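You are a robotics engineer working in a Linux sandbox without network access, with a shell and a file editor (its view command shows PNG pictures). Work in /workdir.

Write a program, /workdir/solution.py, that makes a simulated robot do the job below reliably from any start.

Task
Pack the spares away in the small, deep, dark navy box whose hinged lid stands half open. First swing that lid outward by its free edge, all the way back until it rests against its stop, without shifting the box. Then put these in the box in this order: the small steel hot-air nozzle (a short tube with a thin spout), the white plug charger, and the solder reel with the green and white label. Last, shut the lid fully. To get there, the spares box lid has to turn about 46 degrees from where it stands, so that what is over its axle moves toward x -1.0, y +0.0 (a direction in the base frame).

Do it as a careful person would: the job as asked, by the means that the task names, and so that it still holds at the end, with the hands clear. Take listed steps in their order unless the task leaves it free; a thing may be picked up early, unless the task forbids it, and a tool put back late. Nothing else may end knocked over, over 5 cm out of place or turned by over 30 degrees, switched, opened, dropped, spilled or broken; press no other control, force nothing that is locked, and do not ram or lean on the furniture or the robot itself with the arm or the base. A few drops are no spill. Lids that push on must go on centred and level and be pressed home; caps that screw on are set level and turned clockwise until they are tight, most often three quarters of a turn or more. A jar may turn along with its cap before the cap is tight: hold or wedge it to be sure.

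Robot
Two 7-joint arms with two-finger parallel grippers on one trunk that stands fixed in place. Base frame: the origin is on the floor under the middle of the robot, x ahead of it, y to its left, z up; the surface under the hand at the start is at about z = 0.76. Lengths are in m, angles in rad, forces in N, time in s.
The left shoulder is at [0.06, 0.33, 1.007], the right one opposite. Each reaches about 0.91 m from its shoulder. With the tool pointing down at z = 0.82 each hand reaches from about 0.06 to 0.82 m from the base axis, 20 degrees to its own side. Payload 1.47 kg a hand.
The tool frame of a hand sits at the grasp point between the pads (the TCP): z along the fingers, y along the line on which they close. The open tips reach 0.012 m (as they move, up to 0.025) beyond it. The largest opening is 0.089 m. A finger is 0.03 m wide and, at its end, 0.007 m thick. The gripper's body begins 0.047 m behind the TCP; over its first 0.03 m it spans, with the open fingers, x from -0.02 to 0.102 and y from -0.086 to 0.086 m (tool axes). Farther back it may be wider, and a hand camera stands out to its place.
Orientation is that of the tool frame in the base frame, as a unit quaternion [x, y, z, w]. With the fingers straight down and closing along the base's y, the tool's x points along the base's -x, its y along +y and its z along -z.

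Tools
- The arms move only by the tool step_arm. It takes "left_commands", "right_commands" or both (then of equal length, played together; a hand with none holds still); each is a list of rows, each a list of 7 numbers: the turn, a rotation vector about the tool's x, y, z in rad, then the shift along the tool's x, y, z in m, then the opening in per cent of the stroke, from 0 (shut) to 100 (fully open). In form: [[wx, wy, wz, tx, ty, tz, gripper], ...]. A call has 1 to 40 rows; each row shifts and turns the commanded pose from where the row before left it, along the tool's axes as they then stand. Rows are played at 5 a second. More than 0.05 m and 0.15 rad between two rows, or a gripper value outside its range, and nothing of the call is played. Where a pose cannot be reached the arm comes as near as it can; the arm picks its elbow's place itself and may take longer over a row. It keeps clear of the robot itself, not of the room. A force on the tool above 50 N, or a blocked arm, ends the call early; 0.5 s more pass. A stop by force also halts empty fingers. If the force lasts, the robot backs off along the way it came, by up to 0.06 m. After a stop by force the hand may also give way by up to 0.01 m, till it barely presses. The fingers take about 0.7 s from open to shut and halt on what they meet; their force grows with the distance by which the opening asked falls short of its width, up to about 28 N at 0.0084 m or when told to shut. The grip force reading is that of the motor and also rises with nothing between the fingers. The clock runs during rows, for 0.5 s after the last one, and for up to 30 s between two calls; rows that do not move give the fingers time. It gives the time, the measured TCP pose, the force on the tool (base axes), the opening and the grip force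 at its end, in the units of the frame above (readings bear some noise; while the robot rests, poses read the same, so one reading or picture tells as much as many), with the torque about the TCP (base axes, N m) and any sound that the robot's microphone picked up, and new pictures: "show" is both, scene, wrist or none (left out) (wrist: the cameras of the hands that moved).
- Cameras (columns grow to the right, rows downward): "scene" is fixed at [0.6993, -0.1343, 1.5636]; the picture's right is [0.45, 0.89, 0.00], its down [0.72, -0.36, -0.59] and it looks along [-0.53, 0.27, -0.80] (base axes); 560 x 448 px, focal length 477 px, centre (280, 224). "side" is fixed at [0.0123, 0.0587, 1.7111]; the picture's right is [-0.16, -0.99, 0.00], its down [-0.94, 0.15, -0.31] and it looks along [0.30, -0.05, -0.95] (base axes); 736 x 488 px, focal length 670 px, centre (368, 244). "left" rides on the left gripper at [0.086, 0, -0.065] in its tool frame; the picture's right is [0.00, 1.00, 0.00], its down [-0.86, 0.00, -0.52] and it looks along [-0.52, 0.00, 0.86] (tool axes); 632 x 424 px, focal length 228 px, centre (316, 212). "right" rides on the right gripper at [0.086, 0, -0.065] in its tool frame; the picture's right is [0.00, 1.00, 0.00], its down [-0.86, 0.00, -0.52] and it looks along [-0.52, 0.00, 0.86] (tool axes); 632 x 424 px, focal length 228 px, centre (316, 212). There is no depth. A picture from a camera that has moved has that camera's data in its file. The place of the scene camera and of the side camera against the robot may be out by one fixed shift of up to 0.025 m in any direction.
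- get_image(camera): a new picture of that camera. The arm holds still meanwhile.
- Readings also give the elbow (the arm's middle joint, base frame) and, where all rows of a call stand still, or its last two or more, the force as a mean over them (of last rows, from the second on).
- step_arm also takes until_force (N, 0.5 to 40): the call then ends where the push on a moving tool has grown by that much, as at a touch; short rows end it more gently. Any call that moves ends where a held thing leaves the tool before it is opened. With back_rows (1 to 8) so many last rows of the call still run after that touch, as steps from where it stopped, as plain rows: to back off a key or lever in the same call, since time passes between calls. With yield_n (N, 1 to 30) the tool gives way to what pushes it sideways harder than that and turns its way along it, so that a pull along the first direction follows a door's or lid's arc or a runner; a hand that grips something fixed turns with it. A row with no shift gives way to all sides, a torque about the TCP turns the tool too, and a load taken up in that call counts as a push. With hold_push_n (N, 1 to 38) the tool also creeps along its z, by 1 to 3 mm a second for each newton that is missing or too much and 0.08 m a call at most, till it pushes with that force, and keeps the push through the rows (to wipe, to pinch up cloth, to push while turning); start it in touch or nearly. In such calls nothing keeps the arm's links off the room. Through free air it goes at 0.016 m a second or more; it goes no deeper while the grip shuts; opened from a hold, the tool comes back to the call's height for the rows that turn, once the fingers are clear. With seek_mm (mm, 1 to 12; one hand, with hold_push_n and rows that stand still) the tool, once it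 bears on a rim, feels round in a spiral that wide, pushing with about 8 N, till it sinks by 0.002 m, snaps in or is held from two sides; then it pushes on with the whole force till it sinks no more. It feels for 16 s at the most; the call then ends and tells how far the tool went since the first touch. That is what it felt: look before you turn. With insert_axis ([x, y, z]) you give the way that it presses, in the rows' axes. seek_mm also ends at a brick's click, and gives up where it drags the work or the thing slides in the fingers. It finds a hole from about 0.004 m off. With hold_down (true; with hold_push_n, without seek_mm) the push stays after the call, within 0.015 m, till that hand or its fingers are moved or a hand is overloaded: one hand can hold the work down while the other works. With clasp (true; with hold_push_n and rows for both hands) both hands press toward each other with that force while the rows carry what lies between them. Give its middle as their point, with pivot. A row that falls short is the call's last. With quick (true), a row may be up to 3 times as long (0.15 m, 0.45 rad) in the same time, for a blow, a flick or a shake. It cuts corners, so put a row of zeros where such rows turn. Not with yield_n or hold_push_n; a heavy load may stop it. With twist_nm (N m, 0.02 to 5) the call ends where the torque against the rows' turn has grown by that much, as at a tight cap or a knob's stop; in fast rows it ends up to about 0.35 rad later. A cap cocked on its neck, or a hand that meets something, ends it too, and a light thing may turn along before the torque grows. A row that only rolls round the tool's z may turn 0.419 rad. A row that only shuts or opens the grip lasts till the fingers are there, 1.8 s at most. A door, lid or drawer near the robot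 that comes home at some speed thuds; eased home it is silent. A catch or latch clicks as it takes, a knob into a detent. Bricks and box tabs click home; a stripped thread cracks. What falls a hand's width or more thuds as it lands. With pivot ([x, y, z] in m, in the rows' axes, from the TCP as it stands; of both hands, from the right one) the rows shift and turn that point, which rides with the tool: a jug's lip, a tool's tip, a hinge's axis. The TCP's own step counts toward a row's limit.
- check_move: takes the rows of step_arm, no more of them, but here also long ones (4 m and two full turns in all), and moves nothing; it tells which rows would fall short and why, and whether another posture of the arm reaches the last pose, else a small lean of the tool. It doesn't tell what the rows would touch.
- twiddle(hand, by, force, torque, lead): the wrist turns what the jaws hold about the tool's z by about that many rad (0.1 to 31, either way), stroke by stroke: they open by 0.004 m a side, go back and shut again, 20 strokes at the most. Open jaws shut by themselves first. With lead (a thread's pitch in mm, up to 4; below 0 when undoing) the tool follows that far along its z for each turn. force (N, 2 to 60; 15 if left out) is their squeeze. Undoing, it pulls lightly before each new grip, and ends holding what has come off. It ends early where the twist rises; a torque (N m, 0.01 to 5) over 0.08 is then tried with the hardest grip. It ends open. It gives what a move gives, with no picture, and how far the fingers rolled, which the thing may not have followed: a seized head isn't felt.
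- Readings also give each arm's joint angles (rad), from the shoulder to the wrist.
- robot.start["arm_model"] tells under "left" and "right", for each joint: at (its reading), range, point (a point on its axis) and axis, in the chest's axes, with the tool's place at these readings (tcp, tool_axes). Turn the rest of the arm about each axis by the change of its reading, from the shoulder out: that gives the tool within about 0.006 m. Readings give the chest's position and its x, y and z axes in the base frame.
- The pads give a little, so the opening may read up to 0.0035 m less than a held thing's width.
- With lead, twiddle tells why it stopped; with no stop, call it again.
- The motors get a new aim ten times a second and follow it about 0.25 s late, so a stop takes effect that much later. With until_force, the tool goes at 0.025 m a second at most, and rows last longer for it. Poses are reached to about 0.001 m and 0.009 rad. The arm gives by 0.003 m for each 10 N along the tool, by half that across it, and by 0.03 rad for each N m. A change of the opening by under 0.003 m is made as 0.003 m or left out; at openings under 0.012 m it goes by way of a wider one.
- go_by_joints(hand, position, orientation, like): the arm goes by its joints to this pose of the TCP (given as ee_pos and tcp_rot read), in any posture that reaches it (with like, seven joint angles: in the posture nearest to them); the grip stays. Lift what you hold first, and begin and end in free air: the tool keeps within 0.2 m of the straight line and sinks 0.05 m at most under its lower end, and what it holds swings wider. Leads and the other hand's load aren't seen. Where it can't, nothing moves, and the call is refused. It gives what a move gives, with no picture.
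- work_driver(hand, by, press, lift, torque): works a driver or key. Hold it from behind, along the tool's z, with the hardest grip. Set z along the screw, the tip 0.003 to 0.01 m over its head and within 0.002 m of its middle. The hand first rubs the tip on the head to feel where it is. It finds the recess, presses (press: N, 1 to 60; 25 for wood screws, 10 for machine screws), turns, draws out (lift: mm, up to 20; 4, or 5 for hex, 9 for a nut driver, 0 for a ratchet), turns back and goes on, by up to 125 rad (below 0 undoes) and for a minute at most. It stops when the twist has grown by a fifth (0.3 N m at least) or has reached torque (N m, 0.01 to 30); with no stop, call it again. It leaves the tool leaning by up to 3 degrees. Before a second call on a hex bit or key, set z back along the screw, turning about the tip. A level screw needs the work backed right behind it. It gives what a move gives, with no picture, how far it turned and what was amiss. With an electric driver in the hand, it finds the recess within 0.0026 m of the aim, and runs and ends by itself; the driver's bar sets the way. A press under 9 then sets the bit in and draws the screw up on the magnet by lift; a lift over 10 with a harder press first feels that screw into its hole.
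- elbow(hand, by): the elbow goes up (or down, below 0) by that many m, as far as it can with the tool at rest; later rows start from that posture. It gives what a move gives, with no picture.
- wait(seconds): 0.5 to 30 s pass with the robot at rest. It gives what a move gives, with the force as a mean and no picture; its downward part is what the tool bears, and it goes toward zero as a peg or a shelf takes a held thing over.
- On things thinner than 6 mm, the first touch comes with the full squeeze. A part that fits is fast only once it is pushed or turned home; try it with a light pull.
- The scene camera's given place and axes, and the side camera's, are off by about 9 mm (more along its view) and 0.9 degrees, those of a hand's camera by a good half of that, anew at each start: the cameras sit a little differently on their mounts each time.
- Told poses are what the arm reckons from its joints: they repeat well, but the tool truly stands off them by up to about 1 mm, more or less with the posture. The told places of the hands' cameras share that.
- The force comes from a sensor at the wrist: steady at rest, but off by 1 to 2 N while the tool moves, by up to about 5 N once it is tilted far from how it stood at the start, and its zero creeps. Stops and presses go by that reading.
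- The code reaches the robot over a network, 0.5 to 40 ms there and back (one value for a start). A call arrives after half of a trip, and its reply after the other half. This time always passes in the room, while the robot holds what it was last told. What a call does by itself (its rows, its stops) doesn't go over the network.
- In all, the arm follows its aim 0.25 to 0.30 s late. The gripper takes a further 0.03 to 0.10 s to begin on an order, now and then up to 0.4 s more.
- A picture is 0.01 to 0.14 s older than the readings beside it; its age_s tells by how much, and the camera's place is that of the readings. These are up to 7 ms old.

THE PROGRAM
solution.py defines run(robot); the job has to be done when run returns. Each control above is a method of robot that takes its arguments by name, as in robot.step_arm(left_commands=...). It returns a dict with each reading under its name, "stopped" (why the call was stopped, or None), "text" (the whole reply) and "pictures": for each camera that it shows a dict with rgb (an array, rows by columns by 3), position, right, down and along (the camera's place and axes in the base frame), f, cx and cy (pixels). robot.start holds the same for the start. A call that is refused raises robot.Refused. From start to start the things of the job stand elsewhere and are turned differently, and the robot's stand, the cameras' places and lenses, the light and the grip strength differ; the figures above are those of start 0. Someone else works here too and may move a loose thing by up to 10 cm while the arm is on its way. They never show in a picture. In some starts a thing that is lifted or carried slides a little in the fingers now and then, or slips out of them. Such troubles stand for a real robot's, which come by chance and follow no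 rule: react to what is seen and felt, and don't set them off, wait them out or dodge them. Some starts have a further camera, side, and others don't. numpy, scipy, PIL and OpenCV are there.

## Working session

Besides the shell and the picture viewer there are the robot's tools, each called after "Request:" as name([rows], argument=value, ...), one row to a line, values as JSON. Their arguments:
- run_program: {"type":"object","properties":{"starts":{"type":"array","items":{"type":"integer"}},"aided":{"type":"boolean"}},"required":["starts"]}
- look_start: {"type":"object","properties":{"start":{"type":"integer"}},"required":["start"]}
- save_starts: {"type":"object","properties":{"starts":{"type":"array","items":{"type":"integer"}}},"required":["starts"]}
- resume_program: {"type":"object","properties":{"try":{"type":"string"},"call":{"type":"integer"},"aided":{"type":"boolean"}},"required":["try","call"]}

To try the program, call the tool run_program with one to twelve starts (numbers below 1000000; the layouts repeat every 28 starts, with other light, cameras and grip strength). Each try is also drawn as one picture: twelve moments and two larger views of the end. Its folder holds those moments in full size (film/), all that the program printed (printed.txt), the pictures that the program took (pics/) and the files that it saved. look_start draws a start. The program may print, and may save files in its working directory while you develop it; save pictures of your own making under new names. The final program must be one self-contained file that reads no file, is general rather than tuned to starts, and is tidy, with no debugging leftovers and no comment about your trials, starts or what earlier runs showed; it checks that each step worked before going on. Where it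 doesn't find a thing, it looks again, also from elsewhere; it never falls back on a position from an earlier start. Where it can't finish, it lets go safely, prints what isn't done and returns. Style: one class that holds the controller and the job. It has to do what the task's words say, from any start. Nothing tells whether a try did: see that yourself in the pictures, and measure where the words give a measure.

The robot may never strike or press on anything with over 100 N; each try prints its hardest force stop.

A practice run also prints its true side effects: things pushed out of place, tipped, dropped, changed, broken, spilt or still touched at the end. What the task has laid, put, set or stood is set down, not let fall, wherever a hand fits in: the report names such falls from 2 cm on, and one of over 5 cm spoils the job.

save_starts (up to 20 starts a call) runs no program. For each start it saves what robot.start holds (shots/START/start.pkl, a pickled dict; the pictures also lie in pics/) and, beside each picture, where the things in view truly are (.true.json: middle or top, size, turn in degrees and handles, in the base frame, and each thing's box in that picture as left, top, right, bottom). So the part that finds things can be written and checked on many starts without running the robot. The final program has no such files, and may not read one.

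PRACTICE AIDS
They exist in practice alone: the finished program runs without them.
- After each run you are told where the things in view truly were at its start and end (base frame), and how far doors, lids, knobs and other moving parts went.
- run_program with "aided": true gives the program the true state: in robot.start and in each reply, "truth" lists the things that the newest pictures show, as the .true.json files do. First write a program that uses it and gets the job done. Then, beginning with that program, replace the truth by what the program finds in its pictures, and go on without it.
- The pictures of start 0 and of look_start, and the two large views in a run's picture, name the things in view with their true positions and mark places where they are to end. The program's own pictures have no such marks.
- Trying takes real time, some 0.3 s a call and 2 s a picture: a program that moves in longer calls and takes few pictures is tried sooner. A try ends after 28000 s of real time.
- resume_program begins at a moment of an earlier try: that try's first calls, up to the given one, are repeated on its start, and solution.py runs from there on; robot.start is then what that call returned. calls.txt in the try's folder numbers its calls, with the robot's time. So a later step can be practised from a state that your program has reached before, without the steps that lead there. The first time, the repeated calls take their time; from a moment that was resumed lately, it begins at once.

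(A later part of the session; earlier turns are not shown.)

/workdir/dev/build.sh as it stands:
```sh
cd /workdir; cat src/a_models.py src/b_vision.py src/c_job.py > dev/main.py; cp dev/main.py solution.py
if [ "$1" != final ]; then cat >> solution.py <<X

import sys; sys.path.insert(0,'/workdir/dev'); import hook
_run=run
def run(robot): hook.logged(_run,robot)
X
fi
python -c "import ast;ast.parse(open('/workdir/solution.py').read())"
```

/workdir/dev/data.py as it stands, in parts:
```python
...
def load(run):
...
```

View /workdir/runs/037_start76/film.png

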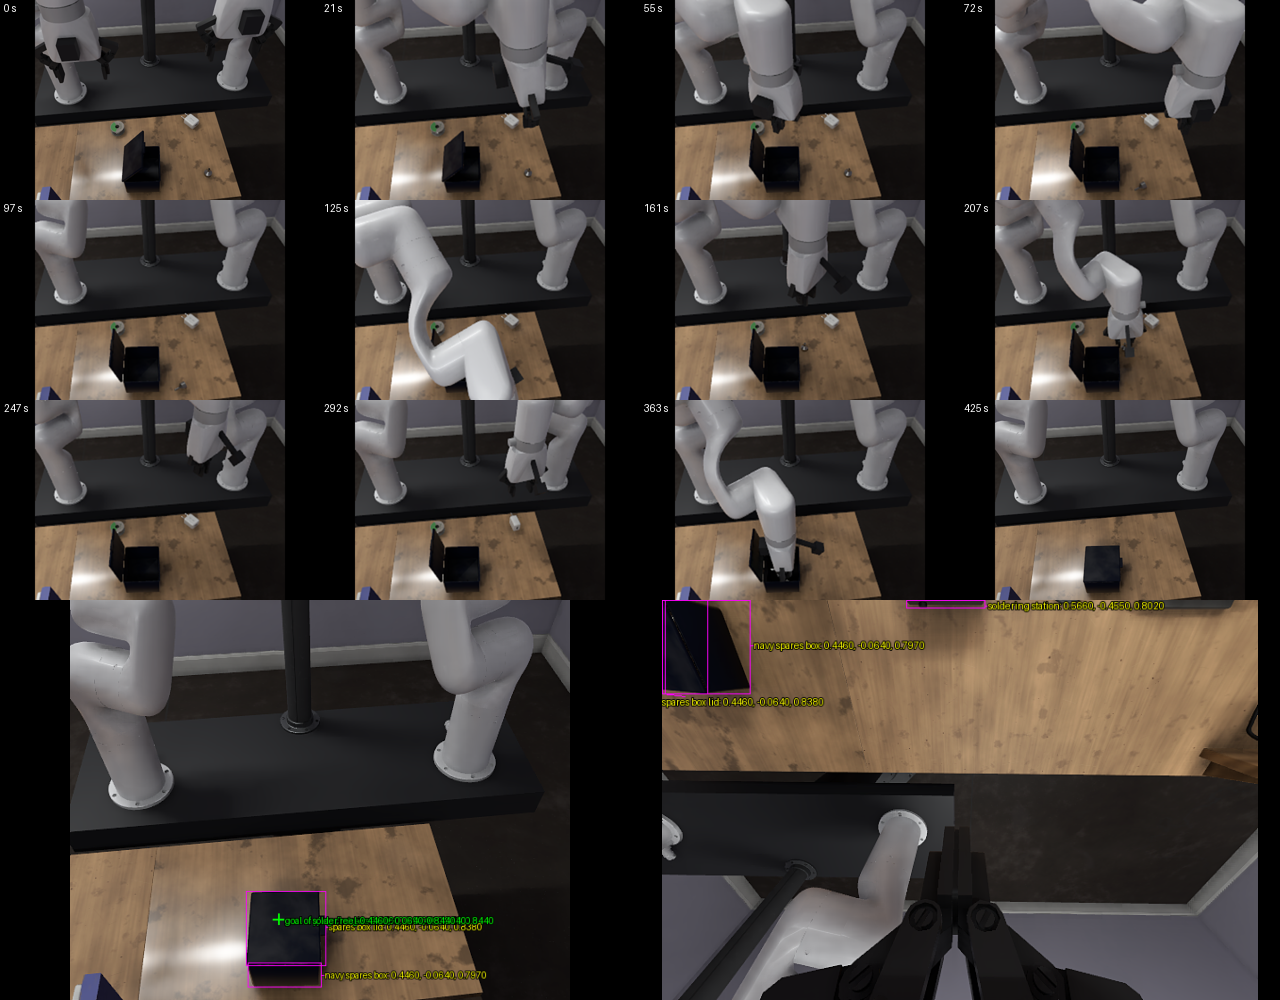

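```bash
cd /workdir; md5sum solution.py bak/solution_037.py runs/037_start76/solution.py; ls runs/037_start76/pics/*.png | xargs -n1 basename | tr '\n' ' '; echo; ls runs/037_start69/pics/*.png | xargs -n1 basename | tr '\n' ' '; echo; grep -n "RESTS = " -A22 src/a_models.py; cat dev/mont.py | head -20
```

```text
2d199305bb313fc5f1397566d39b0528  solution.py
2d199305bb313fc5f1397566d39b0528  bak/solution_037.py
2d199305bb313fc5f1397566d39b0528  runs/037_start76/solution.py
000_left.png 000_right.png 000_scene.png 000_side.png 004_left.png 008_left.png 011_left.png 016_right.png 020_right.png 023_right.png 028_right.png 036_right.png 039_right.png 043_right.png 048_right.png 051_right.png 062_right.png 065_right.png 069_right.png 074_left.png 078_left.png 081_left.png 087_right.png 091_right.png 100_right.png 111_right.png 115_right.png 118_right.png 122_right.png 125_right.png 128_right.png 133_right.png 136_right.png 145_right.png 154_right.png 158_right.png 161_right.png 166_right.png 169_right.png 177_right.png 180_right.png 183_right.png 188_left.png 191_left.png 194_left.png 199_left.png 202_left.png 211_left.png 221_right.png 224_right.png 227_right.png 231_right.png 235_right.png 241_right.png 250_right.png 253_right.png 256_right.png 261_right.png 267_right.png 271_right.png 274_right.png 278_right.png 
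000_left.png 000_right.png 000_scene.png 000_side.png 005_left.png 008_left.png 012_left.png 017_right.png 020_right.png 024_right.png 029_right.png 036_right.png 040_right.png 044_right.png 050_left.png 053_left.png 061_left.png 072_left.png 075_left.png 079_left.png 084_left.png 087_left.png 096_left.png 099_left.png 103_left.png 107_left.png 110_left.png 114_left.png 119_left.png 122_left.png 127_left.png 130_left.png 133_left.png 137_left.png 140_left.png 143_left.png 147_left.png 150_left.png 153_left.png 158_left.png 161_left.png 170_left.png 179_left.png 183_left.png 186_left.png 192_right.png 195_right.png 203_right.png 206_right.png 209_right.png 213_right.png 216_right.png 219_right.png 224_right.png 227_right.png 236_right.png 245_right.png 249_right.png 252_right.png 256_right.png 263_right.png 266_right.png 269_right.png 273_right.png 
192:RESTS = {
193-    "nozzle": [rest_of(NOZZLE, NOZZLE[1:2], level=0.015, size=0.010, period=0, width=0.006,
194-                       bite=0.0225, offset=0.005, mirror=[cylinder(0.008, 0.021, 0.034)]),
195-               lying_nozzle(90, 0.0113), lying_nozzle(111, 0.0149)],
196-    "charger": [rest_of(CHARGER, CHARGER[:1], level=0.02, size=0.021, period=np.pi, width=0.036,
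197-                        bite=0.011, offset=-0.005), edgewise_charger()],
198-    "reel": [rest_of(REEL, REEL[1:], level=0.024, size=0.022, period=0, width=0.045,
199-                     bite=0.005, offset=-0.003), edgewise_reel()],
200-}
201-
202-
203-def placed(solids, position, heading):
204-    return [position + solid @ rotation(heading * UP).T for solid in solids]
205-
206-
207-def spare_solids(spare):
208-    return placed(spare.rest.solids, spare.position, spare.heading)
209-
210-
211-def spare_points(spare):
212-    return np.concatenate([along_ring(ring) for solid in spare_solids(spare)
213-                           for ring in np.split(solid, 2)])
214-
import pickle,sys,numpy as np,cv2
cam=sys.argv[1]; ss=eval(sys.argv[2]); cols=int(sys.argv[3]); sc=float(sys.argv[4])
ims=[]
for s in ss:
    d=pickle.load(open(f'/workdir/shots/{s}/start.pkl','rb'))
    im=d['pictures'][cam]['rgb'][...,::-1].copy() if cam in d['pictures'] else np.zeros_like(ims[0])
    im=cv2.resize(im,None,fx=sc,fy=sc,interpolation=cv2.INTER_AREA) if cam in d['pictures'] else im
    cv2.putText(im,str(s),(5,20),0,0.7,(0,255,255),2); ims.append(im)
while len(ims)%cols: ims.append(np.zeros_like(ims[0]))
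cv2.imwrite('/tmp/m.png',np.vstack([np.hstack(ims[i:i+cols]) for i in range(0,len(ims),cols)]))
```

```bash
cd /workdir; python - <<'E'
import cv2,numpy as np
ims=[]
for f in ['037_start76/pics/227_right','037_start76/pics/253_right','037_start69/pics/183_left','037_start69/pics/249_right']:
    im=cv2.imread('runs/'+f+'.png')[215:375,236:396]
    im=(255*(im/255.)**0.6).astype(np.uint8)
    im=cv2.resize(im,None,fx=2,fy=2,interpolation=cv2.INTER_CUBIC)
    cv2.putText(im,f[4:11]+' '+f.split('/')[-1],(4,16),0,0.5,(0,255,255),1); ims.append(im)
cv2.imwrite('/tmp/inbox.png',np.hstack(ims))
E
```

```text
(no output)
```

View /tmp/inbox.png

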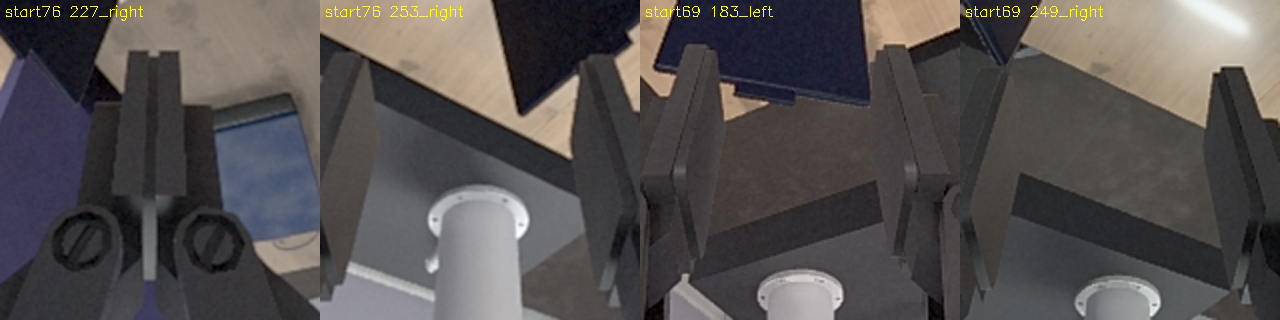

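```bash
cd /workdir; python - <<'E'
import cv2,numpy as np
ims=[]
for f in ['037_start76/pics/227_right','037_start76/pics/253_right','037_start69/pics/183_left','037_start69/pics/249_right']:
    im=cv2.imread('runs/'+f+'.png')[85:245,236:396]
    im=(255*(im/255.)**0.6).astype(np.uint8)
    im=cv2.resize(im,None,fx=2,fy=2,interpolation=cv2.INTER_CUBIC)
    cv2.putText(im,f[4:11]+' '+f.split('/')[-1],(4,16),0,0.5,(0,255,255),1); ims.append(im)
cv2.imwrite('/tmp/inbox.png',np.hstack(ims))
E
```

```text
(no output)
```

View /tmp/inbox.png

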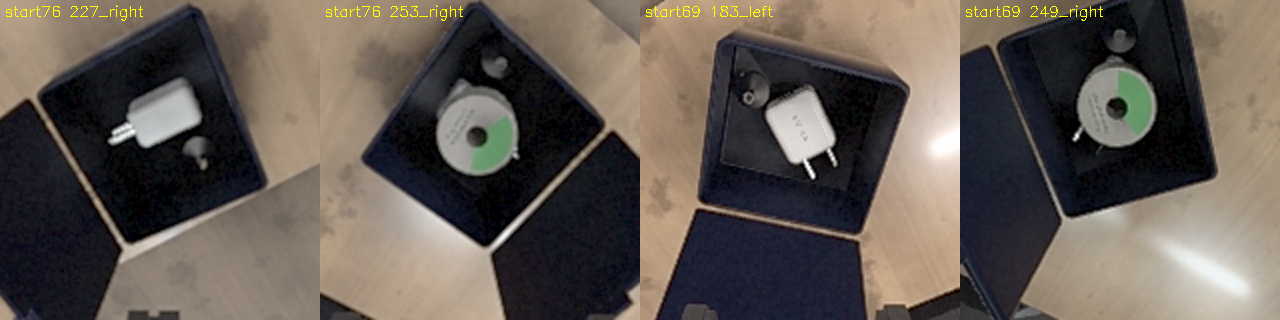

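```bash
cd /workdir; md5sum solution.py
```

```text
2d199305bb313fc5f1397566d39b0528  solution.py
```

Request:
run_program(starts=[80,81,82,83,84,85,86,87,88,89,90,91], aided=false)

```text
start 80: the program ran to its end; ended at 286 s after 172 calls; force stops 0; side effects: none; picture: runs/038_start80/film.png
truly, at the start (base frame, m): spares box lid middle [0.45, 0.051, 0.877], turned to 53.8 degrees (shut 0.0, open 100.0); spare hot-air nozzle middle [0.542, 0.164, 0.777], turned -137.0 degrees; navy spares box middle [0.473, 0.049, 0.797], turned 86.0 degrees; plug charger middle [0.326, 0.14, 0.772], turned 95.0 degrees; solder reel middle [0.369, -0.2, 0.772], turned 6.0 degrees
truly, at the end (base frame, m): spares box lid middle [0.474, 0.05, 0.838], turned to -0.0 degrees (shut 0.0, open 100.0); spare hot-air nozzle middle [0.485, 0.014, 0.781], turned -156.0 degrees; navy spares box middle [0.473, 0.05, 0.797], turned 86.0 degrees; plug charger middle [0.464, 0.058, 0.776], turned 135.0 degrees; solder reel middle [0.473, 0.051, 0.8], turned 32.0 degrees; soldering station middle [0.616, -0.455, 0.802], turned 90.0 degrees
truly, parts that move: spares box lid turns from 0 (shut) to 100 (open) degrees: 53.8 at the start, -0 to 100 on the way, -0 at the end; tool case lid turns from 0 (shut) to 105 (open) degrees: -0 at the start, -0 to -0 on the way, -0 at the end
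Done: find the box
Done: open the lid
Done: pack the nozzle
Setback (pack the charger): the charger seemed to have moved
Done: pack the charger
Done: pack the reel
Done: shut the lid

start 81: the program ran to its end; ended at 852 s after 512 calls; force stops 0; side effects: charger on the floor; picture: runs/038_start81/film.png
truly, at the start (base frame, m): spares box lid middle [0.406, -0.02, 0.877], turned to 53.8 degrees (shut 0.0, open 100.0); spare hot-air nozzle middle [0.436, 0.195, 0.777], turned -6.0 degrees; navy spares box middle [0.417, -0.04, 0.797], turned 29.0 degrees; plug charger middle [0.501, 0.146, 0.772], turned -96.0 degrees; solder reel middle [0.496, -0.15, 0.772], turned -168.0 degrees; soldering station plug middle [0.64, -0.242, 0.91], turned 0.0 degrees; soldering station cord middle [0.621, -0.279, 0.795]
truly, at the end (base frame, m): spares box lid middle [0.387, 0.015, 0.884], turned to 99.9 degrees (shut 0.0, open 100.0); spare hot-air nozzle middle [0.392, -0.068, 0.781], turned -33.0 degrees; navy spares box middle [0.417, -0.039, 0.797], turned 29.0 degrees; plug charger middle [-0.013, 0.764, 0.012], turned 102.0 degrees; solder reel middle [0.496, -0.15, 0.772], turned -168.0 degrees; soldering station middle [0.616, -0.405, 0.802], turned 90.0 degrees; brass wool tip cleaner middle [0.6, -0.505, 0.778], turned 90.0 degrees; soldering station plug middle [0.64, -0.242, 0.91], turned 0.0 degrees
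truly, parts that move: spares box lid turns from 0 (shut) to 100 (open) degrees: 53.8 at the start, 53.8 to 99.9 on the way, 99.9 at the end; tool case lid turns from 0 (shut) to 105 (open) degrees: -0 at the start, -0 to -0 on the way, -0 at the end; iron power switch turns from -12 (shut) to 12 (open) degrees: -12 at the start, -12 to -12 on the way, -12 at the end; iron temperature knob turns from 0 (shut) to 270 (open) degrees: 0 at the start, 0 to 0 on the way, 0 at the end
Done: find the box
Done: open the lid
Done: pack the nozzle
Setback (pack the charger): the charger slipped out of the fingers
Setback (pack the charger): the charger slipped out of the fingers
Setback (pack the charger): the box seemed to have moved
Setback (pack the charger): the charger slipped out of the fingers
Setback (pack the charger): the charger is not to be seen
Setback (pack the charger): the charger is not to be seen
Setback (pack the charger): the charger is not to be seen
Setback (pack the charger): the charger is not to be seen
Setback (pack the charger): the charger is not to be seen
Setback (pack the charger): the charger is not to be seen
NOT DONE: pack the charger, pack the reel, shut the lid

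start 82: the program ran to its end; ended at 239 s after 143 calls; force stops 0; side effects: none; picture: runs/038_start82/film.png
truly, at the start (base frame, m): spares box lid middle [0.436, -0.085, 0.877], turned to 53.8 degrees (shut 0.0, open 100.0); spare hot-air nozzle middle [0.456, 0.068, 0.777], turned 18.0 degrees; navy spares box middle [0.445, -0.064, 0.797], turned 157.0 degrees; plug charger middle [0.396, 0.059, 0.772], turned -111.0 degrees; solder reel middle [0.256, 0.011, 0.772], turned -143.0 degrees; soldering station plug middle [0.59, -0.242, 0.91], turned 0.0 degrees; orange keypad flex middle [0.586, 0.159, 0.753], turned 162.0 degrees; soldering station cord middle [0.571, -0.279, 0.795]; opened phone housing middle [0.59, 0.18, 0.753], turned 170.0 degrees; soldering station middle [0.566, -0.405, 0.802], turned 90.0 degrees
truly, at the end (base frame, m): spares box lid middle [0.446, -0.063, 0.838], turned to -0.0 degrees (shut 0.0, open 100.0); spare hot-air nozzle middle [0.484, -0.066, 0.781], turned 12.0 degrees; navy spares box middle [0.446, -0.064, 0.797], turned 157.0 degrees; plug charger middle [0.434, -0.069, 0.776], turned -153.0 degrees; solder reel middle [0.446, -0.063, 0.8], turned -165.0 degrees; soldering station middle [0.566, -0.405, 0.802], turned 90.0 degrees; soldering station plug middle [0.59, -0.242, 0.91], turned 0.0 degrees; soldering station cord middle [0.571, -0.279, 0.795]
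truly, parts that move: spares box lid turns from 0 (shut) to 100 (open) degrees: 53.8 at the start, -0 to 100 on the way, -0 at the end; tool case lid turns from 0 (shut) to 105 (open) degrees: -0 at the start, -0 to -0 on the way, -0 at the end; side cutters arm turns from 0 (shut) to 26 (open) degrees: -0 at the start, -0 to -0 on the way, -0 at the end; iron power switch turns from -12 (shut) to 12 (open) degrees: -12 at the start, -12 to -12 on the way, -12 at the end
Done: find the box
Done: open the lid
Done: pack the nozzle
Done: pack the charger
Done: pack the reel
Done: shut the lid

start 83: the program ran to its end; ended at 262 s after 147 calls; force stops 0; side effects: none; picture: runs/038_start83/film.png
truly, at the start (base frame, m): spares box lid middle [0.484, -0.098, 0.877], turned to 53.8 degrees (shut 0.0, open 100.0); spare hot-air nozzle middle [0.298, -0.042, 0.777], turned -164.0 degrees; navy spares box middle [0.477, -0.12, 0.797], turned -17.0 degrees; plug charger middle [0.409, -0.019, 0.772], turned -176.0 degrees; solder reel middle [0.302, -0.232, 0.772], turned -18.0 degrees; soldering station plug middle [0.64, -0.292, 0.91], turned 0.0 degrees; soldering station middle [0.616, -0.455, 0.802], turned 90.0 degrees; soldering station cord middle [0.621, -0.329, 0.795]; brass wool tip cleaner middle [0.6, -0.555, 0.778], turned 90.0 degrees; orange keypad flex middle [0.636, 0.108, 0.753], turned 162.0 degrees; black hard rubber block middle [0.74, -0.376, 0.764], turned 102.0 degrees; opened phone housing middle [0.64, 0.13, 0.753], turned 170.0 degrees
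truly, at the end (base frame, m): spares box lid middle [0.478, -0.119, 0.838], turned to -0.0 degrees (shut 0.0, open 100.0); spare hot-air nozzle middle [0.443, -0.12, 0.781], turned -180.0 degrees; navy spares box middle [0.479, -0.119, 0.797], turned -17.0 degrees; plug charger middle [0.477, -0.125, 0.776], turned -141.0 degrees; solder reel middle [0.482, -0.119, 0.8], turned -19.0 degrees; soldering station plug middle [0.64, -0.292, 0.91], turned 0.0 degrees; soldering station middle [0.616, -0.455, 0.802], turned 90.0 degrees; brass wool tip cleaner middle [0.6, -0.555, 0.778], turned 90.0 degrees
truly, parts that move: spares box lid turns from 0 (shut) to 100 (open) degrees: 53.8 at the start, -0 to 100 on the way, -0 at the end; tool case lid turns from 0 (shut) to 105 (open) degrees: -0 at the start, -0 to -0 on the way, -0 at the end; iron power switch turns from -12 (shut) to 12 (open) degrees: -12 at the start, -12 to -12 on the way, -12 at the end; side cutters arm turns from 0 (shut) to 26 (open) degrees: -0 at the start, -0 to -0 on the way, -0 at the end
Done: find the box
Done: open the lid
Done: pack the nozzle
Done: pack the charger
Done: pack the reel
Done: shut the lid

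start 84: the program ran to its end; ended at 355 s after 207 calls; force stops 0; side effects: none; picture: runs/038_start84/film.png
truly, at the start (base frame, m): spares box lid middle [0.316, 0.06, 0.877], turned to 53.8 degrees (shut 0.0, open 100.0); spare hot-air nozzle middle [0.286, 0.167, 0.777], turned -42.0 degrees; navy spares box middle [0.339, 0.061, 0.797], turned 93.0 degrees; plug charger middle [0.214, 0.018, 0.772], turned 109.0 degrees; solder reel middle [0.404, -0.162, 0.772], turned 137.0 degrees; soldering station plug middle [0.54, -0.242, 0.91], turned 0.0 degrees; soldering station cord middle [0.521, -0.279, 0.795]; soldering station middle [0.516, -0.405, 0.802], turned 90.0 degrees
truly, at the end (base frame, m): spares box lid middle [0.341, 0.06, 0.838], turned to -0.0 degrees (shut 0.0, open 100.0); spare hot-air nozzle middle [0.356, 0.028, 0.781], turned -85.0 degrees; navy spares box middle [0.341, 0.06, 0.797], turned 92.0 degrees; plug charger middle [0.33, 0.069, 0.776], turned 142.0 degrees; solder reel middle [0.341, 0.061, 0.8], turned -83.0 degrees; soldering station middle [0.516, -0.405, 0.802], turned 90.0 degrees; soldering station plug middle [0.54, -0.242, 0.91], turned 0.0 degrees; brass wool tip cleaner middle [0.5, -0.505, 0.778], turned 90.0 degrees; soldering station cord middle [0.521, -0.279, 0.795]; soldering iron cord middle [0.567, -0.629, 0.769]
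truly, parts that move: spares box lid turns from 0 (shut) to 100 (open) degrees: 53.8 at the start, -0 to 100 on the way, -0 at the end; tool case lid turns from 0 (shut) to 105 (open) degrees: -0 at the start, -0 to -0 on the way, -0 at the end; iron power switch turns from -12 (shut) to 12 (open) degrees: -12 at the start, -12 to -12 on the way, -12 at the end; side cutters arm turns from 0 (shut) to 26 (open) degrees: -0 at the start, -0 to -0 on the way, -0 at the end; iron temperature knob turns from 0 (shut) to 270 (open) degrees: 0 at the start, 0 to 0 on the way, 0 at the end
Done: find the box
Done: open the lid
Done: pack the nozzle
Setback (pack the charger): the charger seemed to have moved
Done: pack the charger
Setback (pack the reel): the reel slipped out of the fingers
Done: pack the reel
Done: shut the lid

start 85: the program ran to its end; ended at 253 s after 144 calls; force stops 0; side effects: none; picture: runs/038_start85/film.png
truly, at the start (base frame, m): spares box lid middle [0.371, 0.04, 0.877], turned to 53.8 degrees (shut 0.0, open 100.0); spare hot-air nozzle middle [0.431, 0.119, 0.777], turned 12.0 degrees; navy spares box middle [0.376, 0.018, 0.797], turned 12.0 degrees; plug charger middle [0.358, 0.126, 0.772], turned -141.0 degrees; solder reel middle [0.342, -0.085, 0.772], turned -112.0 degrees; soldering station plug middle [0.64, -0.242, 0.91], turned 0.0 degrees; orange keypad flex middle [0.636, 0.158, 0.753], turned 162.0 degrees; opened phone housing middle [0.64, 0.18, 0.753], turned 170.0 degrees
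truly, at the end (base frame, m): spares box lid middle [0.377, 0.018, 0.838], turned to -0.0 degrees (shut 0.0, open 100.0); spare hot-air nozzle middle [0.36, -0.016, 0.781], turned 174.0 degrees; navy spares box middle [0.377, 0.019, 0.797], turned 12.0 degrees; plug charger middle [0.386, 0.032, 0.776], turned 63.0 degrees; solder reel middle [0.381, 0.018, 0.8], turned -100.0 degrees
truly, parts that move: spares box lid turns from 0 (shut) to 100 (open) degrees: 53.8 at the start, -0 to 100 on the way, -0 at the end; tool case lid turns from 0 (shut) to 105 (open) degrees: -0 at the start, -0 to -0 on the way, -0 at the end; iron power switch turns from -12 (shut) to 12 (open) degrees: -12 at the start, -12 to -12 on the way, -12 at the end
Done: find the box
Done: open the lid
Done: pack the nozzle
Done: pack the charger
Done: pack the reel
Done: shut the lid

start 86: the program ran to its end; ended at 248 s after 145 calls; force stops 0; side effects: none; picture: runs/038_start86/film.png
truly, at the start (base frame, m): spares box lid middle [0.437, -0.004, 0.877], turned to 53.8 degrees (shut 0.0, open 100.0); spare hot-air nozzle middle [0.423, 0.221, 0.777], turned 100.0 degrees; navy spares box middle [0.425, -0.023, 0.797], turned -32.0 degrees; plug charger middle [0.419, 0.132, 0.772], turned 116.0 degrees; solder reel middle [0.253, -0.06, 0.772], turned 41.0 degrees; soldering station plug middle [0.59, -0.242, 0.91], turned 0.0 degrees; soldering station cord middle [0.571, -0.279, 0.795]; orange keypad flex middle [0.586, 0.158, 0.753], turned 162.0 degrees; opened phone housing middle [0.59, 0.18, 0.753], turned 170.0 degrees; soldering station middle [0.566, -0.405, 0.802], turned 90.0 degrees
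truly, at the end (base frame, m): spares box lid middle [0.428, -0.025, 0.838], turned to -0.0 degrees (shut 0.0, open 100.0); spare hot-air nozzle middle [0.456, -0.054, 0.781], turned 62.0 degrees; navy spares box middle [0.428, -0.024, 0.797], turned -32.0 degrees; plug charger middle [0.425, -0.03, 0.776], turned -86.0 degrees; solder reel middle [0.425, -0.021, 0.8], turned 55.0 degrees; soldering station middle [0.566, -0.405, 0.802], turned 90.0 degrees; soldering station plug middle [0.59, -0.242, 0.91], turned 0.0 degrees; soldering station cord middle [0.571, -0.279, 0.795]
truly, parts that move: spares box lid turns from 0 (shut) to 100 (open) degrees: 53.8 at the start, -0 to 100 on the way, -0 at the end; tool case lid turns from 0 (shut) to 105 (open) degrees: -0 at the start, -0 to -0 on the way, -0 at the end; iron power switch turns from -12 (shut) to 12 (open) degrees: -12 at the start, -12 to -12 on the way, -12 at the end; iron temperature knob turns from 0 (shut) to 270 (open) degrees: 0 at the start, 0 to 0 on the way, 0 at the end
Done: find the box
Done: open the lid
Done: pack the nozzle
Done: pack the charger
Done: pack the reel
Done: shut the lid

start 87: the program ran to its end; ended at 254 s after 143 calls; force stops 0; side effects: none; picture: runs/038_start87/film.png
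truly, at the start (base frame, m): spares box lid middle [0.481, -0.033, 0.877], turned to 53.8 degrees (shut 0.0, open 100.0); spare hot-air nozzle middle [0.58, -0.002, 0.777], turned -79.0 degrees; navy spares box middle [0.459, -0.039, 0.797], turned -74.0 degrees; plug charger middle [0.42, 0.067, 0.772], turned -180.0 degrees; solder reel middle [0.348, -0.168, 0.772], turned -166.0 degrees; soldering station plug middle [0.64, -0.292, 0.91], turned 0.0 degrees; soldering station cord middle [0.621, -0.329, 0.795]; soldering station middle [0.616, -0.455, 0.802], turned 90.0 degrees
truly, at the end (base frame, m): spares box lid middle [0.461, -0.037, 0.838], turned to -0.0 degrees (shut 0.0, open 100.0); spare hot-air nozzle middle [0.438, -0.004, 0.781], turned 10.0 degrees; navy spares box middle [0.462, -0.037, 0.797], turned -74.0 degrees; plug charger middle [0.456, -0.038, 0.776], turned 161.0 degrees; solder reel middle [0.464, -0.041, 0.8], turned -165.0 degrees; soldering station middle [0.616, -0.455, 0.802], turned 90.0 degrees
truly, parts that move: spares box lid turns from 0 (shut) to 100 (open) degrees: 53.8 at the start, -0 to 100 on the way, -0 at the end; tool case lid turns from 0 (shut) to 105 (open) degrees: -0 at the start, -0 to -0 on the way, -0 at the end
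Done: find the box
Done: open the lid
Done: pack the nozzle
Done: pack the charger
Done: pack the reel
Done: shut the lid

start 88: the program ran to its end; ended at 315 s after 182 calls; force stops 0; side effects: none; picture: runs/038_start88/film.png
truly, at the start (base frame, m): spares box lid middle [0.503, 0.142, 0.877], turned to 53.8 degrees (shut 0.0, open 100.0); spare hot-air nozzle middle [0.351, 0.245, 0.777], turned 138.0 degrees; navy spares box middle [0.525, 0.135, 0.797], turned 72.0 degrees; plug charger middle [0.424, 0.192, 0.772], turned 80.0 degrees; solder reel middle [0.384, -0.08, 0.772], turned 93.0 degrees
truly, at the end (base frame, m): spares box lid middle [0.528, 0.134, 0.838], turned to -0.0 degrees (shut 0.0, open 100.0); spare hot-air nozzle middle [0.552, 0.163, 0.781], turned 135.0 degrees; navy spares box middle [0.527, 0.134, 0.797], turned 72.0 degrees; plug charger middle [0.517, 0.128, 0.776], turned -158.0 degrees; solder reel middle [0.527, 0.133, 0.8], turned 103.0 degrees; soldering station middle [0.616, -0.405, 0.802], turned 90.0 degrees; soldering station plug middle [0.64, -0.242, 0.91], turned 0.0 degrees
truly, parts that move: spares box lid turns from 0 (shut) to 100 (open) degrees: 53.8 at the start, -0 to 100 on the way, -0 at the end; iron power switch turns from -12 (shut) to 12 (open) degrees: -12 at the start, -12 to -12 on the way, -12 at the end; tool case lid turns from 0 (shut) to 105 (open) degrees: -0 at the start, -0 to -0 on the way, -0 at the end
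Done: find the box
Done: open the lid
Done: pack the nozzle
Done: pack the charger
Setback (pack the reel): the reel seemed to have moved
Done: pack the reel
Done: shut the lid

start 89: the program ran to its end; ended at 310 s after 178 calls; force stops 0; side effects: none; picture: runs/038_start89/film.png
truly, at the start (base frame, m): spares box lid middle [0.347, -0.02, 0.877], turned to 53.8 degrees (shut 0.0, open 100.0); spare hot-air nozzle middle [0.447, 0.081, 0.777], turned -115.0 degrees; navy spares box middle [0.339, 0.001, 0.797], turned -160.0 degrees; plug charger middle [0.328, 0.217, 0.772], turned 134.0 degrees; solder reel middle [0.501, -0.104, 0.772], turned 76.0 degrees; soldering station plug middle [0.59, -0.242, 0.91], turned 0.0 degrees; soldering station cord middle [0.571, -0.279, 0.795]; orange keypad flex middle [0.586, 0.158, 0.753], turned 162.0 degrees; opened phone housing middle [0.59, 0.18, 0.753], turned 170.0 degrees; soldering station middle [0.566, -0.405, 0.802], turned 90.0 degrees
truly, at the end (base frame, m): spares box lid middle [0.34, 0.002, 0.838], turned to -0.0 degrees (shut 0.0, open 100.0); spare hot-air nozzle middle [0.302, 0.003, 0.781], turned -110.0 degrees; navy spares box middle [0.34, 0.001, 0.797], turned -160.0 degrees; plug charger middle [0.352, -0.006, 0.776], turned -30.0 degrees; solder reel middle [0.342, 0.001, 0.8], turned 99.0 degrees; soldering station middle [0.566, -0.405, 0.802], turned 90.0 degrees; soldering station plug middle [0.59, -0.242, 0.91], turned 0.0 degrees; brass wool tip cleaner middle [0.55, -0.505, 0.778], turned 90.0 degrees; soldering station cord middle [0.571, -0.279, 0.795]
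truly, parts that move: spares box lid turns from 0 (shut) to 100 (open) degrees: 53.8 at the start, -0 to 100 on the way, -0 at the end; tool case lid turns from 0 (shut) to 105 (open) degrees: -0 at the start, -0 to -0 on the way, -0 at the end; side cutters arm turns from 0 (shut) to 26 (open) degrees: -0 at the start, -0 to -0 on the way, -0 at the end; iron power switch turns from -12 (shut) to 12 (open) degrees: -12 at the start, -12 to -12 on the way, -12 at the end
Done: find the box
Done: open the lid
Done: pack the nozzle
Setback (pack the charger): the charger slipped out of the fingers
Done: pack the charger
Done: pack the reel
Done: shut the lid

start 90: the program ran to its end; ended at 246 s after 143 calls; force stops 0; side effects: none; picture: runs/038_start90/film.png
truly, at the start (base frame, m): spares box lid middle [0.384, -0.086, 0.877], turned to 53.8 degrees (shut 0.0, open 100.0); spare hot-air nozzle middle [0.28, 0.175, 0.777], turned 45.0 degrees; navy spares box middle [0.406, -0.083, 0.797], turned 98.0 degrees; plug charger middle [0.502, 0.167, 0.772], turned 157.0 degrees; solder reel middle [0.293, -0.015, 0.772], turned 142.0 degrees; soldering station plug middle [0.59, -0.242, 0.91], turned 0.0 degrees; soldering station cord middle [0.571, -0.279, 0.795]; soldering station middle [0.566, -0.405, 0.802], turned 90.0 degrees; iron power switch middle [0.626, -0.369, 0.812], turned to -12.0 degrees (shut -12.0, open 12.0); orange keypad flex middle [0.586, 0.159, 0.753], turned 162.0 degrees; iron temperature knob middle [0.628, -0.429, 0.792], turned to 0.0 degrees (shut 0.0, open 270.0); opened phone housing middle [0.59, 0.18, 0.753], turned 170.0 degrees; brass wool tip cleaner middle [0.55, -0.505, 0.778], turned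 90.0 degrees; black hard rubber block middle [0.69, -0.325, 0.764], turned 102.0 degrees
truly, at the end (base frame, m): spares box lid middle [0.407, -0.082, 0.838], turned to -0.0 degrees (shut 0.0, open 100.0); spare hot-air nozzle middle [0.425, -0.112, 0.781], turned 8.0 degrees; navy spares box middle [0.407, -0.082, 0.797], turned 98.0 degrees; plug charger middle [0.398, -0.074, 0.776], turned 149.0 degrees; solder reel middle [0.404, -0.08, 0.8], turned 87.0 degrees; soldering station middle [0.566, -0.405, 0.802], turned 90.0 degrees; brass wool tip cleaner middle [0.55, -0.505, 0.778], turned 90.0 degrees; iron power switch middle [0.626, -0.369, 0.812], turned to -12.0 degrees (shut -12.0, open 12.0); iron temperature knob middle [0.628, -0.429, 0.792], turned to 0.0 degrees (shut 0.0, open 270.0)
truly, parts that move: spares box lid turns from 0 (shut) to 100 (open) degrees: 53.8 at the start, -0 to 100 on the way, -0 at the end; iron power switch turns from -12 (shut) to 12 (open) degrees: -12 at the start, -12 to -12 on the way, -12 at the end; iron temperature knob turns from 0 (shut) to 270 (open) degrees: 0 at the start, 0 to 0 on the way, 0 at the end; tool case lid turns from 0 (shut) to 105 (open) degrees: -0 at the start, -0 to -0 on the way, -0 at the end; side cutters arm turns from 0 (shut) to 26 (open) degrees: -0 at the start, -0 to -0 on the way, -0 at the end
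Done: find the box
Done: open the lid
Done: pack the nozzle
Done: pack the charger
Done: pack the reel
Done: shut the lid

start 91: the program ran to its end; ended at 334 s after 203 calls; force stops 0; side effects: none; picture: runs/038_start91/film.png
truly, at the start (base frame, m): spares box lid middle [0.387, 0.048, 0.877], turned to 53.8 degrees (shut 0.0, open 100.0); spare hot-air nozzle middle [0.402, 0.222, 0.777], turned 21.0 degrees; navy spares box middle [0.37, 0.033, 0.797], turned -48.0 degrees; plug charger middle [0.501, -0.049, 0.772], turned 69.0 degrees; solder reel middle [0.263, -0.121, 0.772], turned -60.0 degrees; soldering station plug middle [0.59, -0.242, 0.91], turned 0.0 degrees; orange keypad flex middle [0.586, 0.159, 0.753], turned 162.0 degrees; opened phone housing middle [0.59, 0.18, 0.753], turned 170.0 degrees
truly, at the end (base frame, m): spares box lid middle [0.372, 0.032, 0.838], turned to -0.0 degrees (shut 0.0, open 100.0); spare hot-air nozzle middle [0.387, -0.002, 0.781], turned -9.0 degrees; navy spares box middle [0.372, 0.033, 0.797], turned -47.0 degrees; plug charger middle [0.373, 0.046, 0.776], turned 83.0 degrees; solder reel middle [0.371, 0.034, 0.8], turned -62.0 degrees; soldering station middle [0.566, -0.405, 0.802], turned 90.0 degrees; soldering station plug middle [0.59, -0.242, 0.91], turned 0.0 degrees; soldering station cord middle [0.571, -0.279, 0.795]
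truly, parts that move: spares box lid turns from 0 (shut) to 100 (open) degrees: 53.8 at the start, -0 to 100 on the way, -0 at the end; tool case lid turns from 0 (shut) to 105 (open) degrees: -0 at the start, -0 to -0 on the way, -0 at the end; side cutters arm turns from 0 (shut) to 26 (open) degrees: -0 at the start, -0 to -0 on the way, -0 at the end; iron power switch turns from -12 (shut) to 12 (open) degrees: -12 at the start, -12 to -12 on the way, -12 at the end; iron temperature knob turns from 0 (shut) to 270 (open) degrees: 0 at the start, 0 to 0 on the way, 0 at the end
Done: find the box
Done: open the lid
Setback (pack the nozzle): the nozzle seemed to have moved
Done: pack the nozzle
Setback (pack the charger): the charger slipped out of the fingers
Done: pack the charger
Done: pack the reel
Done: shut the lid
```

View /workdir/runs/038_start81/film.png

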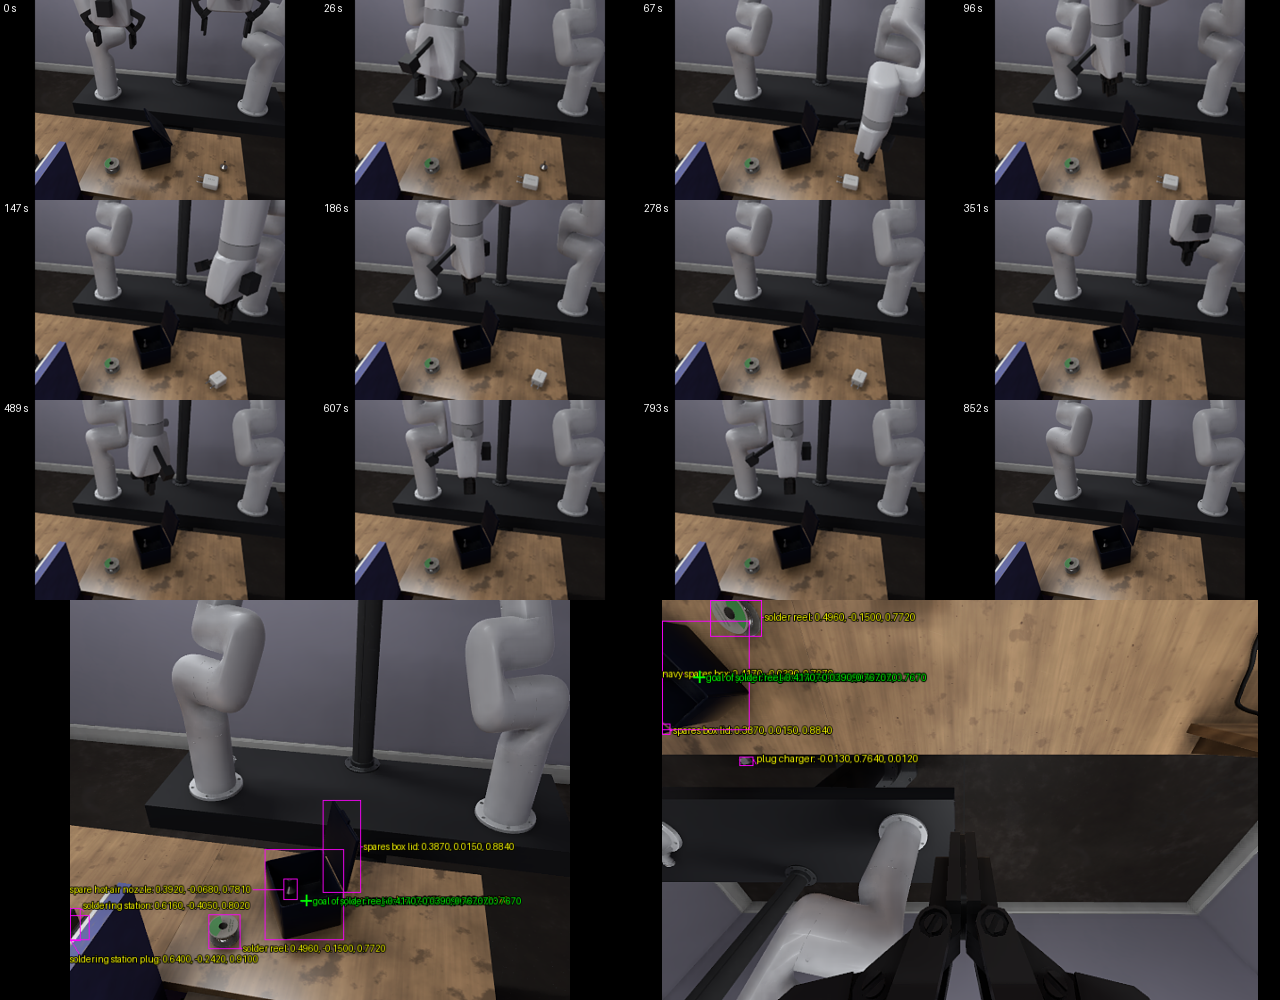

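```bash
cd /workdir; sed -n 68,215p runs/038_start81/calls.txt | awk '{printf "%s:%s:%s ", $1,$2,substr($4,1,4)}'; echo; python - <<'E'
import json,glob
for f in sorted(glob.glob('/workdir/runs/038_start81/pics/*.json')):
    d=json.load(open(f)); n=f.split('/')[-1]
    if 75<int(n[:3])<240 : print(n[:-5],[round(x,2) for x in d.get('position')],end='; ')
E
```

```text
68:114.6:get_ 69:116.3:step 70:117.3:wait 71:117.3:get_ 72:119.6:step 73:121.5:step 74:124.1:step 75:125.1:step 76:130.2:go_b 77:131.2:wait 78:131.3:get_ 79:134.3:go_b 80:135.3:wait 81:135.4:get_ 82:138.4:go_b 83:139.4:wait 84:139.5:get_ 85:146.5:go_b 86:147.6:wait 87:147.6:get_ 88:150.6:go_b 89:151.7:wait 90:151.7:get_ 91:154.7:go_b 92:155.8:wait 93:155.8:get_ 94:160.3:go_b 95:161.5:step 96:162.6:wait 97:162.6:get_ 98:164.3:step 99:165.3:wait 100:165.3:get_ 101:167.8:step 102:169.7:step 103:171.3:step 104:172.5:step 105:174.2:step 106:176.0:step 107:182.0:go_b 108:183.0:wait 109:183.1:get_ 110:186.1:go_b 111:187.1:wait 112:187.2:get_ 113:190.2:go_b 114:191.2:wait 115:191.3:get_ 116:198.4:go_b 117:199.4:wait 118:199.5:get_ 119:202.5:go_b 120:203.5:wait 121:203.6:get_ 122:206.6:go_b 123:207.6:wait 124:207.7:get_ 125:214.3:go_b 126:216.7:go_b 127:218.2:step 128:219.3:wait 129:219.3:get_ 130:221.1:step 131:222.2:wait 132:222.2:get_ 133:224.4:step 134:229.5:go_b 135:230.6:wait 136:230.6:get_ 137:233.6:go_b 138:234.7:wait 139:234.7:get_ 140:237.8:go_b 141:238.8:wait 142:238.8:get_ 143:246.0:go_b 144:247.1:wait 145:247.1:get_ 146:250.1:go_b 147:251.2:wait 148:251.2:get_ 149:254.2:go_b 150:255.3:wait 151:255.3:get_ 152:259.8:go_b 153:262.5:go_b 154:263.5:wait 155:263.5:get_ 156:266.6:go_b 157:267.6:wait 158:267.6:get_ 159:270.7:go_b 160:271.7:wait 161:271.8:get_ 162:278.1:go_b 163:280.4:go_b 164:281.6:step 165:282.7:wait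 166:282.7:get_ 167:284.4:step 168:285.4:wait 169:285.4:get_ 170:287.8:step 171:289.8:step 172:291.4:step 173:293.1:step 174:296.1:step 175:297.1:step 176:302.2:go_b 177:303.2:wait 178:303.2:get_ 179:306.3:go_b 180:307.3:wait 181:307.3:get_ 182:310.4:go_b 183:311.4:wait 184:311.4:get_ 185:315.8:go_b 186:318.4:go_b 187:319.5:wait 188:319.5:get_ 189:322.6:go_b 190:323.6:wait 191:323.6:get_ 192:326.7:go_b 193:327.7:wait 194:327.7:get_ 195:334.4:go_b 196:335.5:wait 197:335.5:get_ 198:338.5:go_b 199:339.6:wait 200:339.6:get_ 201:342.6:go_b 202:343.7:wait 203:343.7:get_ 204:350.7:go_b 205:351.7:wait 206:351.7:get_ 207:354.5:go_b 208:355.5:wait 209:355.5:get_ 210:358.3:go_b 211:359.4:wait 212:359.4:get_ 213:362.2:go_b 214:364.9:go_b 215:365.9:wait 
079_left [0.45, 0.04, 1.09]; 084_left [0.51, 0.25, 1.03]; 087_left [0.51, 0.25, 0.9]; 096_left [0.34, -0.07, 1.09]; 099_left [0.48, -0.1, 1.09]; 103_left [0.45, 0.04, 1.09]; 107_left [0.44, 0.1, 1.09]; 110_left [0.58, 0.13, 1.09]; 114_left [0.5, 0.25, 1.09]; 118_left [0.43, 0.24, 1.03]; 122_left [0.43, 0.24, 0.9]; 132_left [0.34, -0.07, 1.09]; 136_left [0.48, -0.1, 1.09]; 139_left [0.45, 0.04, 1.09]; 143_left [0.43, 0.12, 1.1]; 146_left [0.57, 0.15, 1.09]; 149_left [0.48, 0.27, 1.09]; 155_right [0.4, 0.21, 1.02]; 158_right [0.4, 0.21, 0.9]; 163_right [0.44, -0.12, 1.09]; 166_right [0.48, 0.02, 1.09]; 169_right [0.34, -0.0, 1.09]; 173_right [0.44, -0.12, 1.09]; 176_right [0.48, 0.02, 1.09]; 179_right [0.34, -0.0, 1.09]; 184_left [0.42, 0.12, 1.09]; 187_left [0.56, 0.15, 1.09]; 190_left [0.47, 0.27, 1.09]; 196_right [0.4, 0.21, 1.02]; 199_right [0.4, 0.21, 0.9]; 209_right [0.44, -0.12, 1.09]; 212_right [0.49, 0.02, 1.09]; 216_right [0.34, -0.0, 1.09]; 220_left [0.42, 0.12, 1.09]; 223_left [0.56, 0.15, 1.09]; 227_left [0.47, 0.27, 1.09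]; 230_left [0.34, -0.07, 1.09]; 233_left [0.48, -0.1, 1.09]; 236_left [0.45, 0.04, 1.09]; 
```

```bash
cd /workdir; cat > solution.py <<'E'
def run(robot):
    s = robot.start
    print(s["right_ee_pos"], s["right_tcp_rot"], s["right_finger_gap"], s["stopped"])
    print([l for l in s["text"].split("\n") if "heard" in l or "thud" in l])
E
```

```text
(no output)
```

Request:
resume_program(try="038_start81", call=174)

```text
start 81: the program ran to its end; ended at 296 s after 0 calls; force stops 0; side effects: charger on the floor; picture: runs/039_start81/film.png
truly, at the start (base frame, m): spares box lid middle [0.406, -0.02, 0.877], turned to 53.8 degrees (shut 0.0, open 100.0); spare hot-air nozzle middle [0.436, 0.195, 0.777], turned -6.0 degrees; navy spares box middle [0.417, -0.04, 0.797], turned 29.0 degrees; plug charger middle [0.501, 0.146, 0.772], turned -96.0 degrees; solder reel middle [0.496, -0.15, 0.772], turned -168.0 degrees; soldering station plug middle [0.64, -0.242, 0.91], turned 0.0 degrees; soldering station cord middle [0.621, -0.279, 0.795]
truly, at the end (base frame, m): spares box lid middle [0.387, 0.015, 0.884], turned to 99.9 degrees (shut 0.0, open 100.0); spare hot-air nozzle middle [0.392, -0.068, 0.781], turned -33.0 degrees; navy spares box middle [0.417, -0.039, 0.797], turned 29.0 degrees; plug charger middle [0.368, 0.332, 0.606], turned 8.0 degrees; solder reel middle [0.496, -0.15, 0.772], turned -168.0 degrees; orange keypad flex middle [0.636, 0.159, 0.753], turned 162.0 degrees; opened phone housing middle [0.64, 0.18, 0.753], turned 170.0 degrees
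truly, parts that move: spares box lid turns from 0 (shut) to 100 (open) degrees: 53.8 at the start, 53.8 to 99.9 on the way, 99.9 at the end; tool case lid turns from 0 (shut) to 105 (open) degrees: -0 at the start, -0 to -0 on the way, -0 at the end
[0.4773, 0.182, 0.9933] [0.186, 0.983, 0.0, -0.003] 0.0 stopped in row 8 (right hand): the held thing left the tool; the commanded pose is now the measured one
['heard: thud']
```

```bash
cd /workdir; sh dev/build.sh final; md5sum solution.py
```

```text
2d199305bb313fc5f1397566d39b0528  solution.py
```

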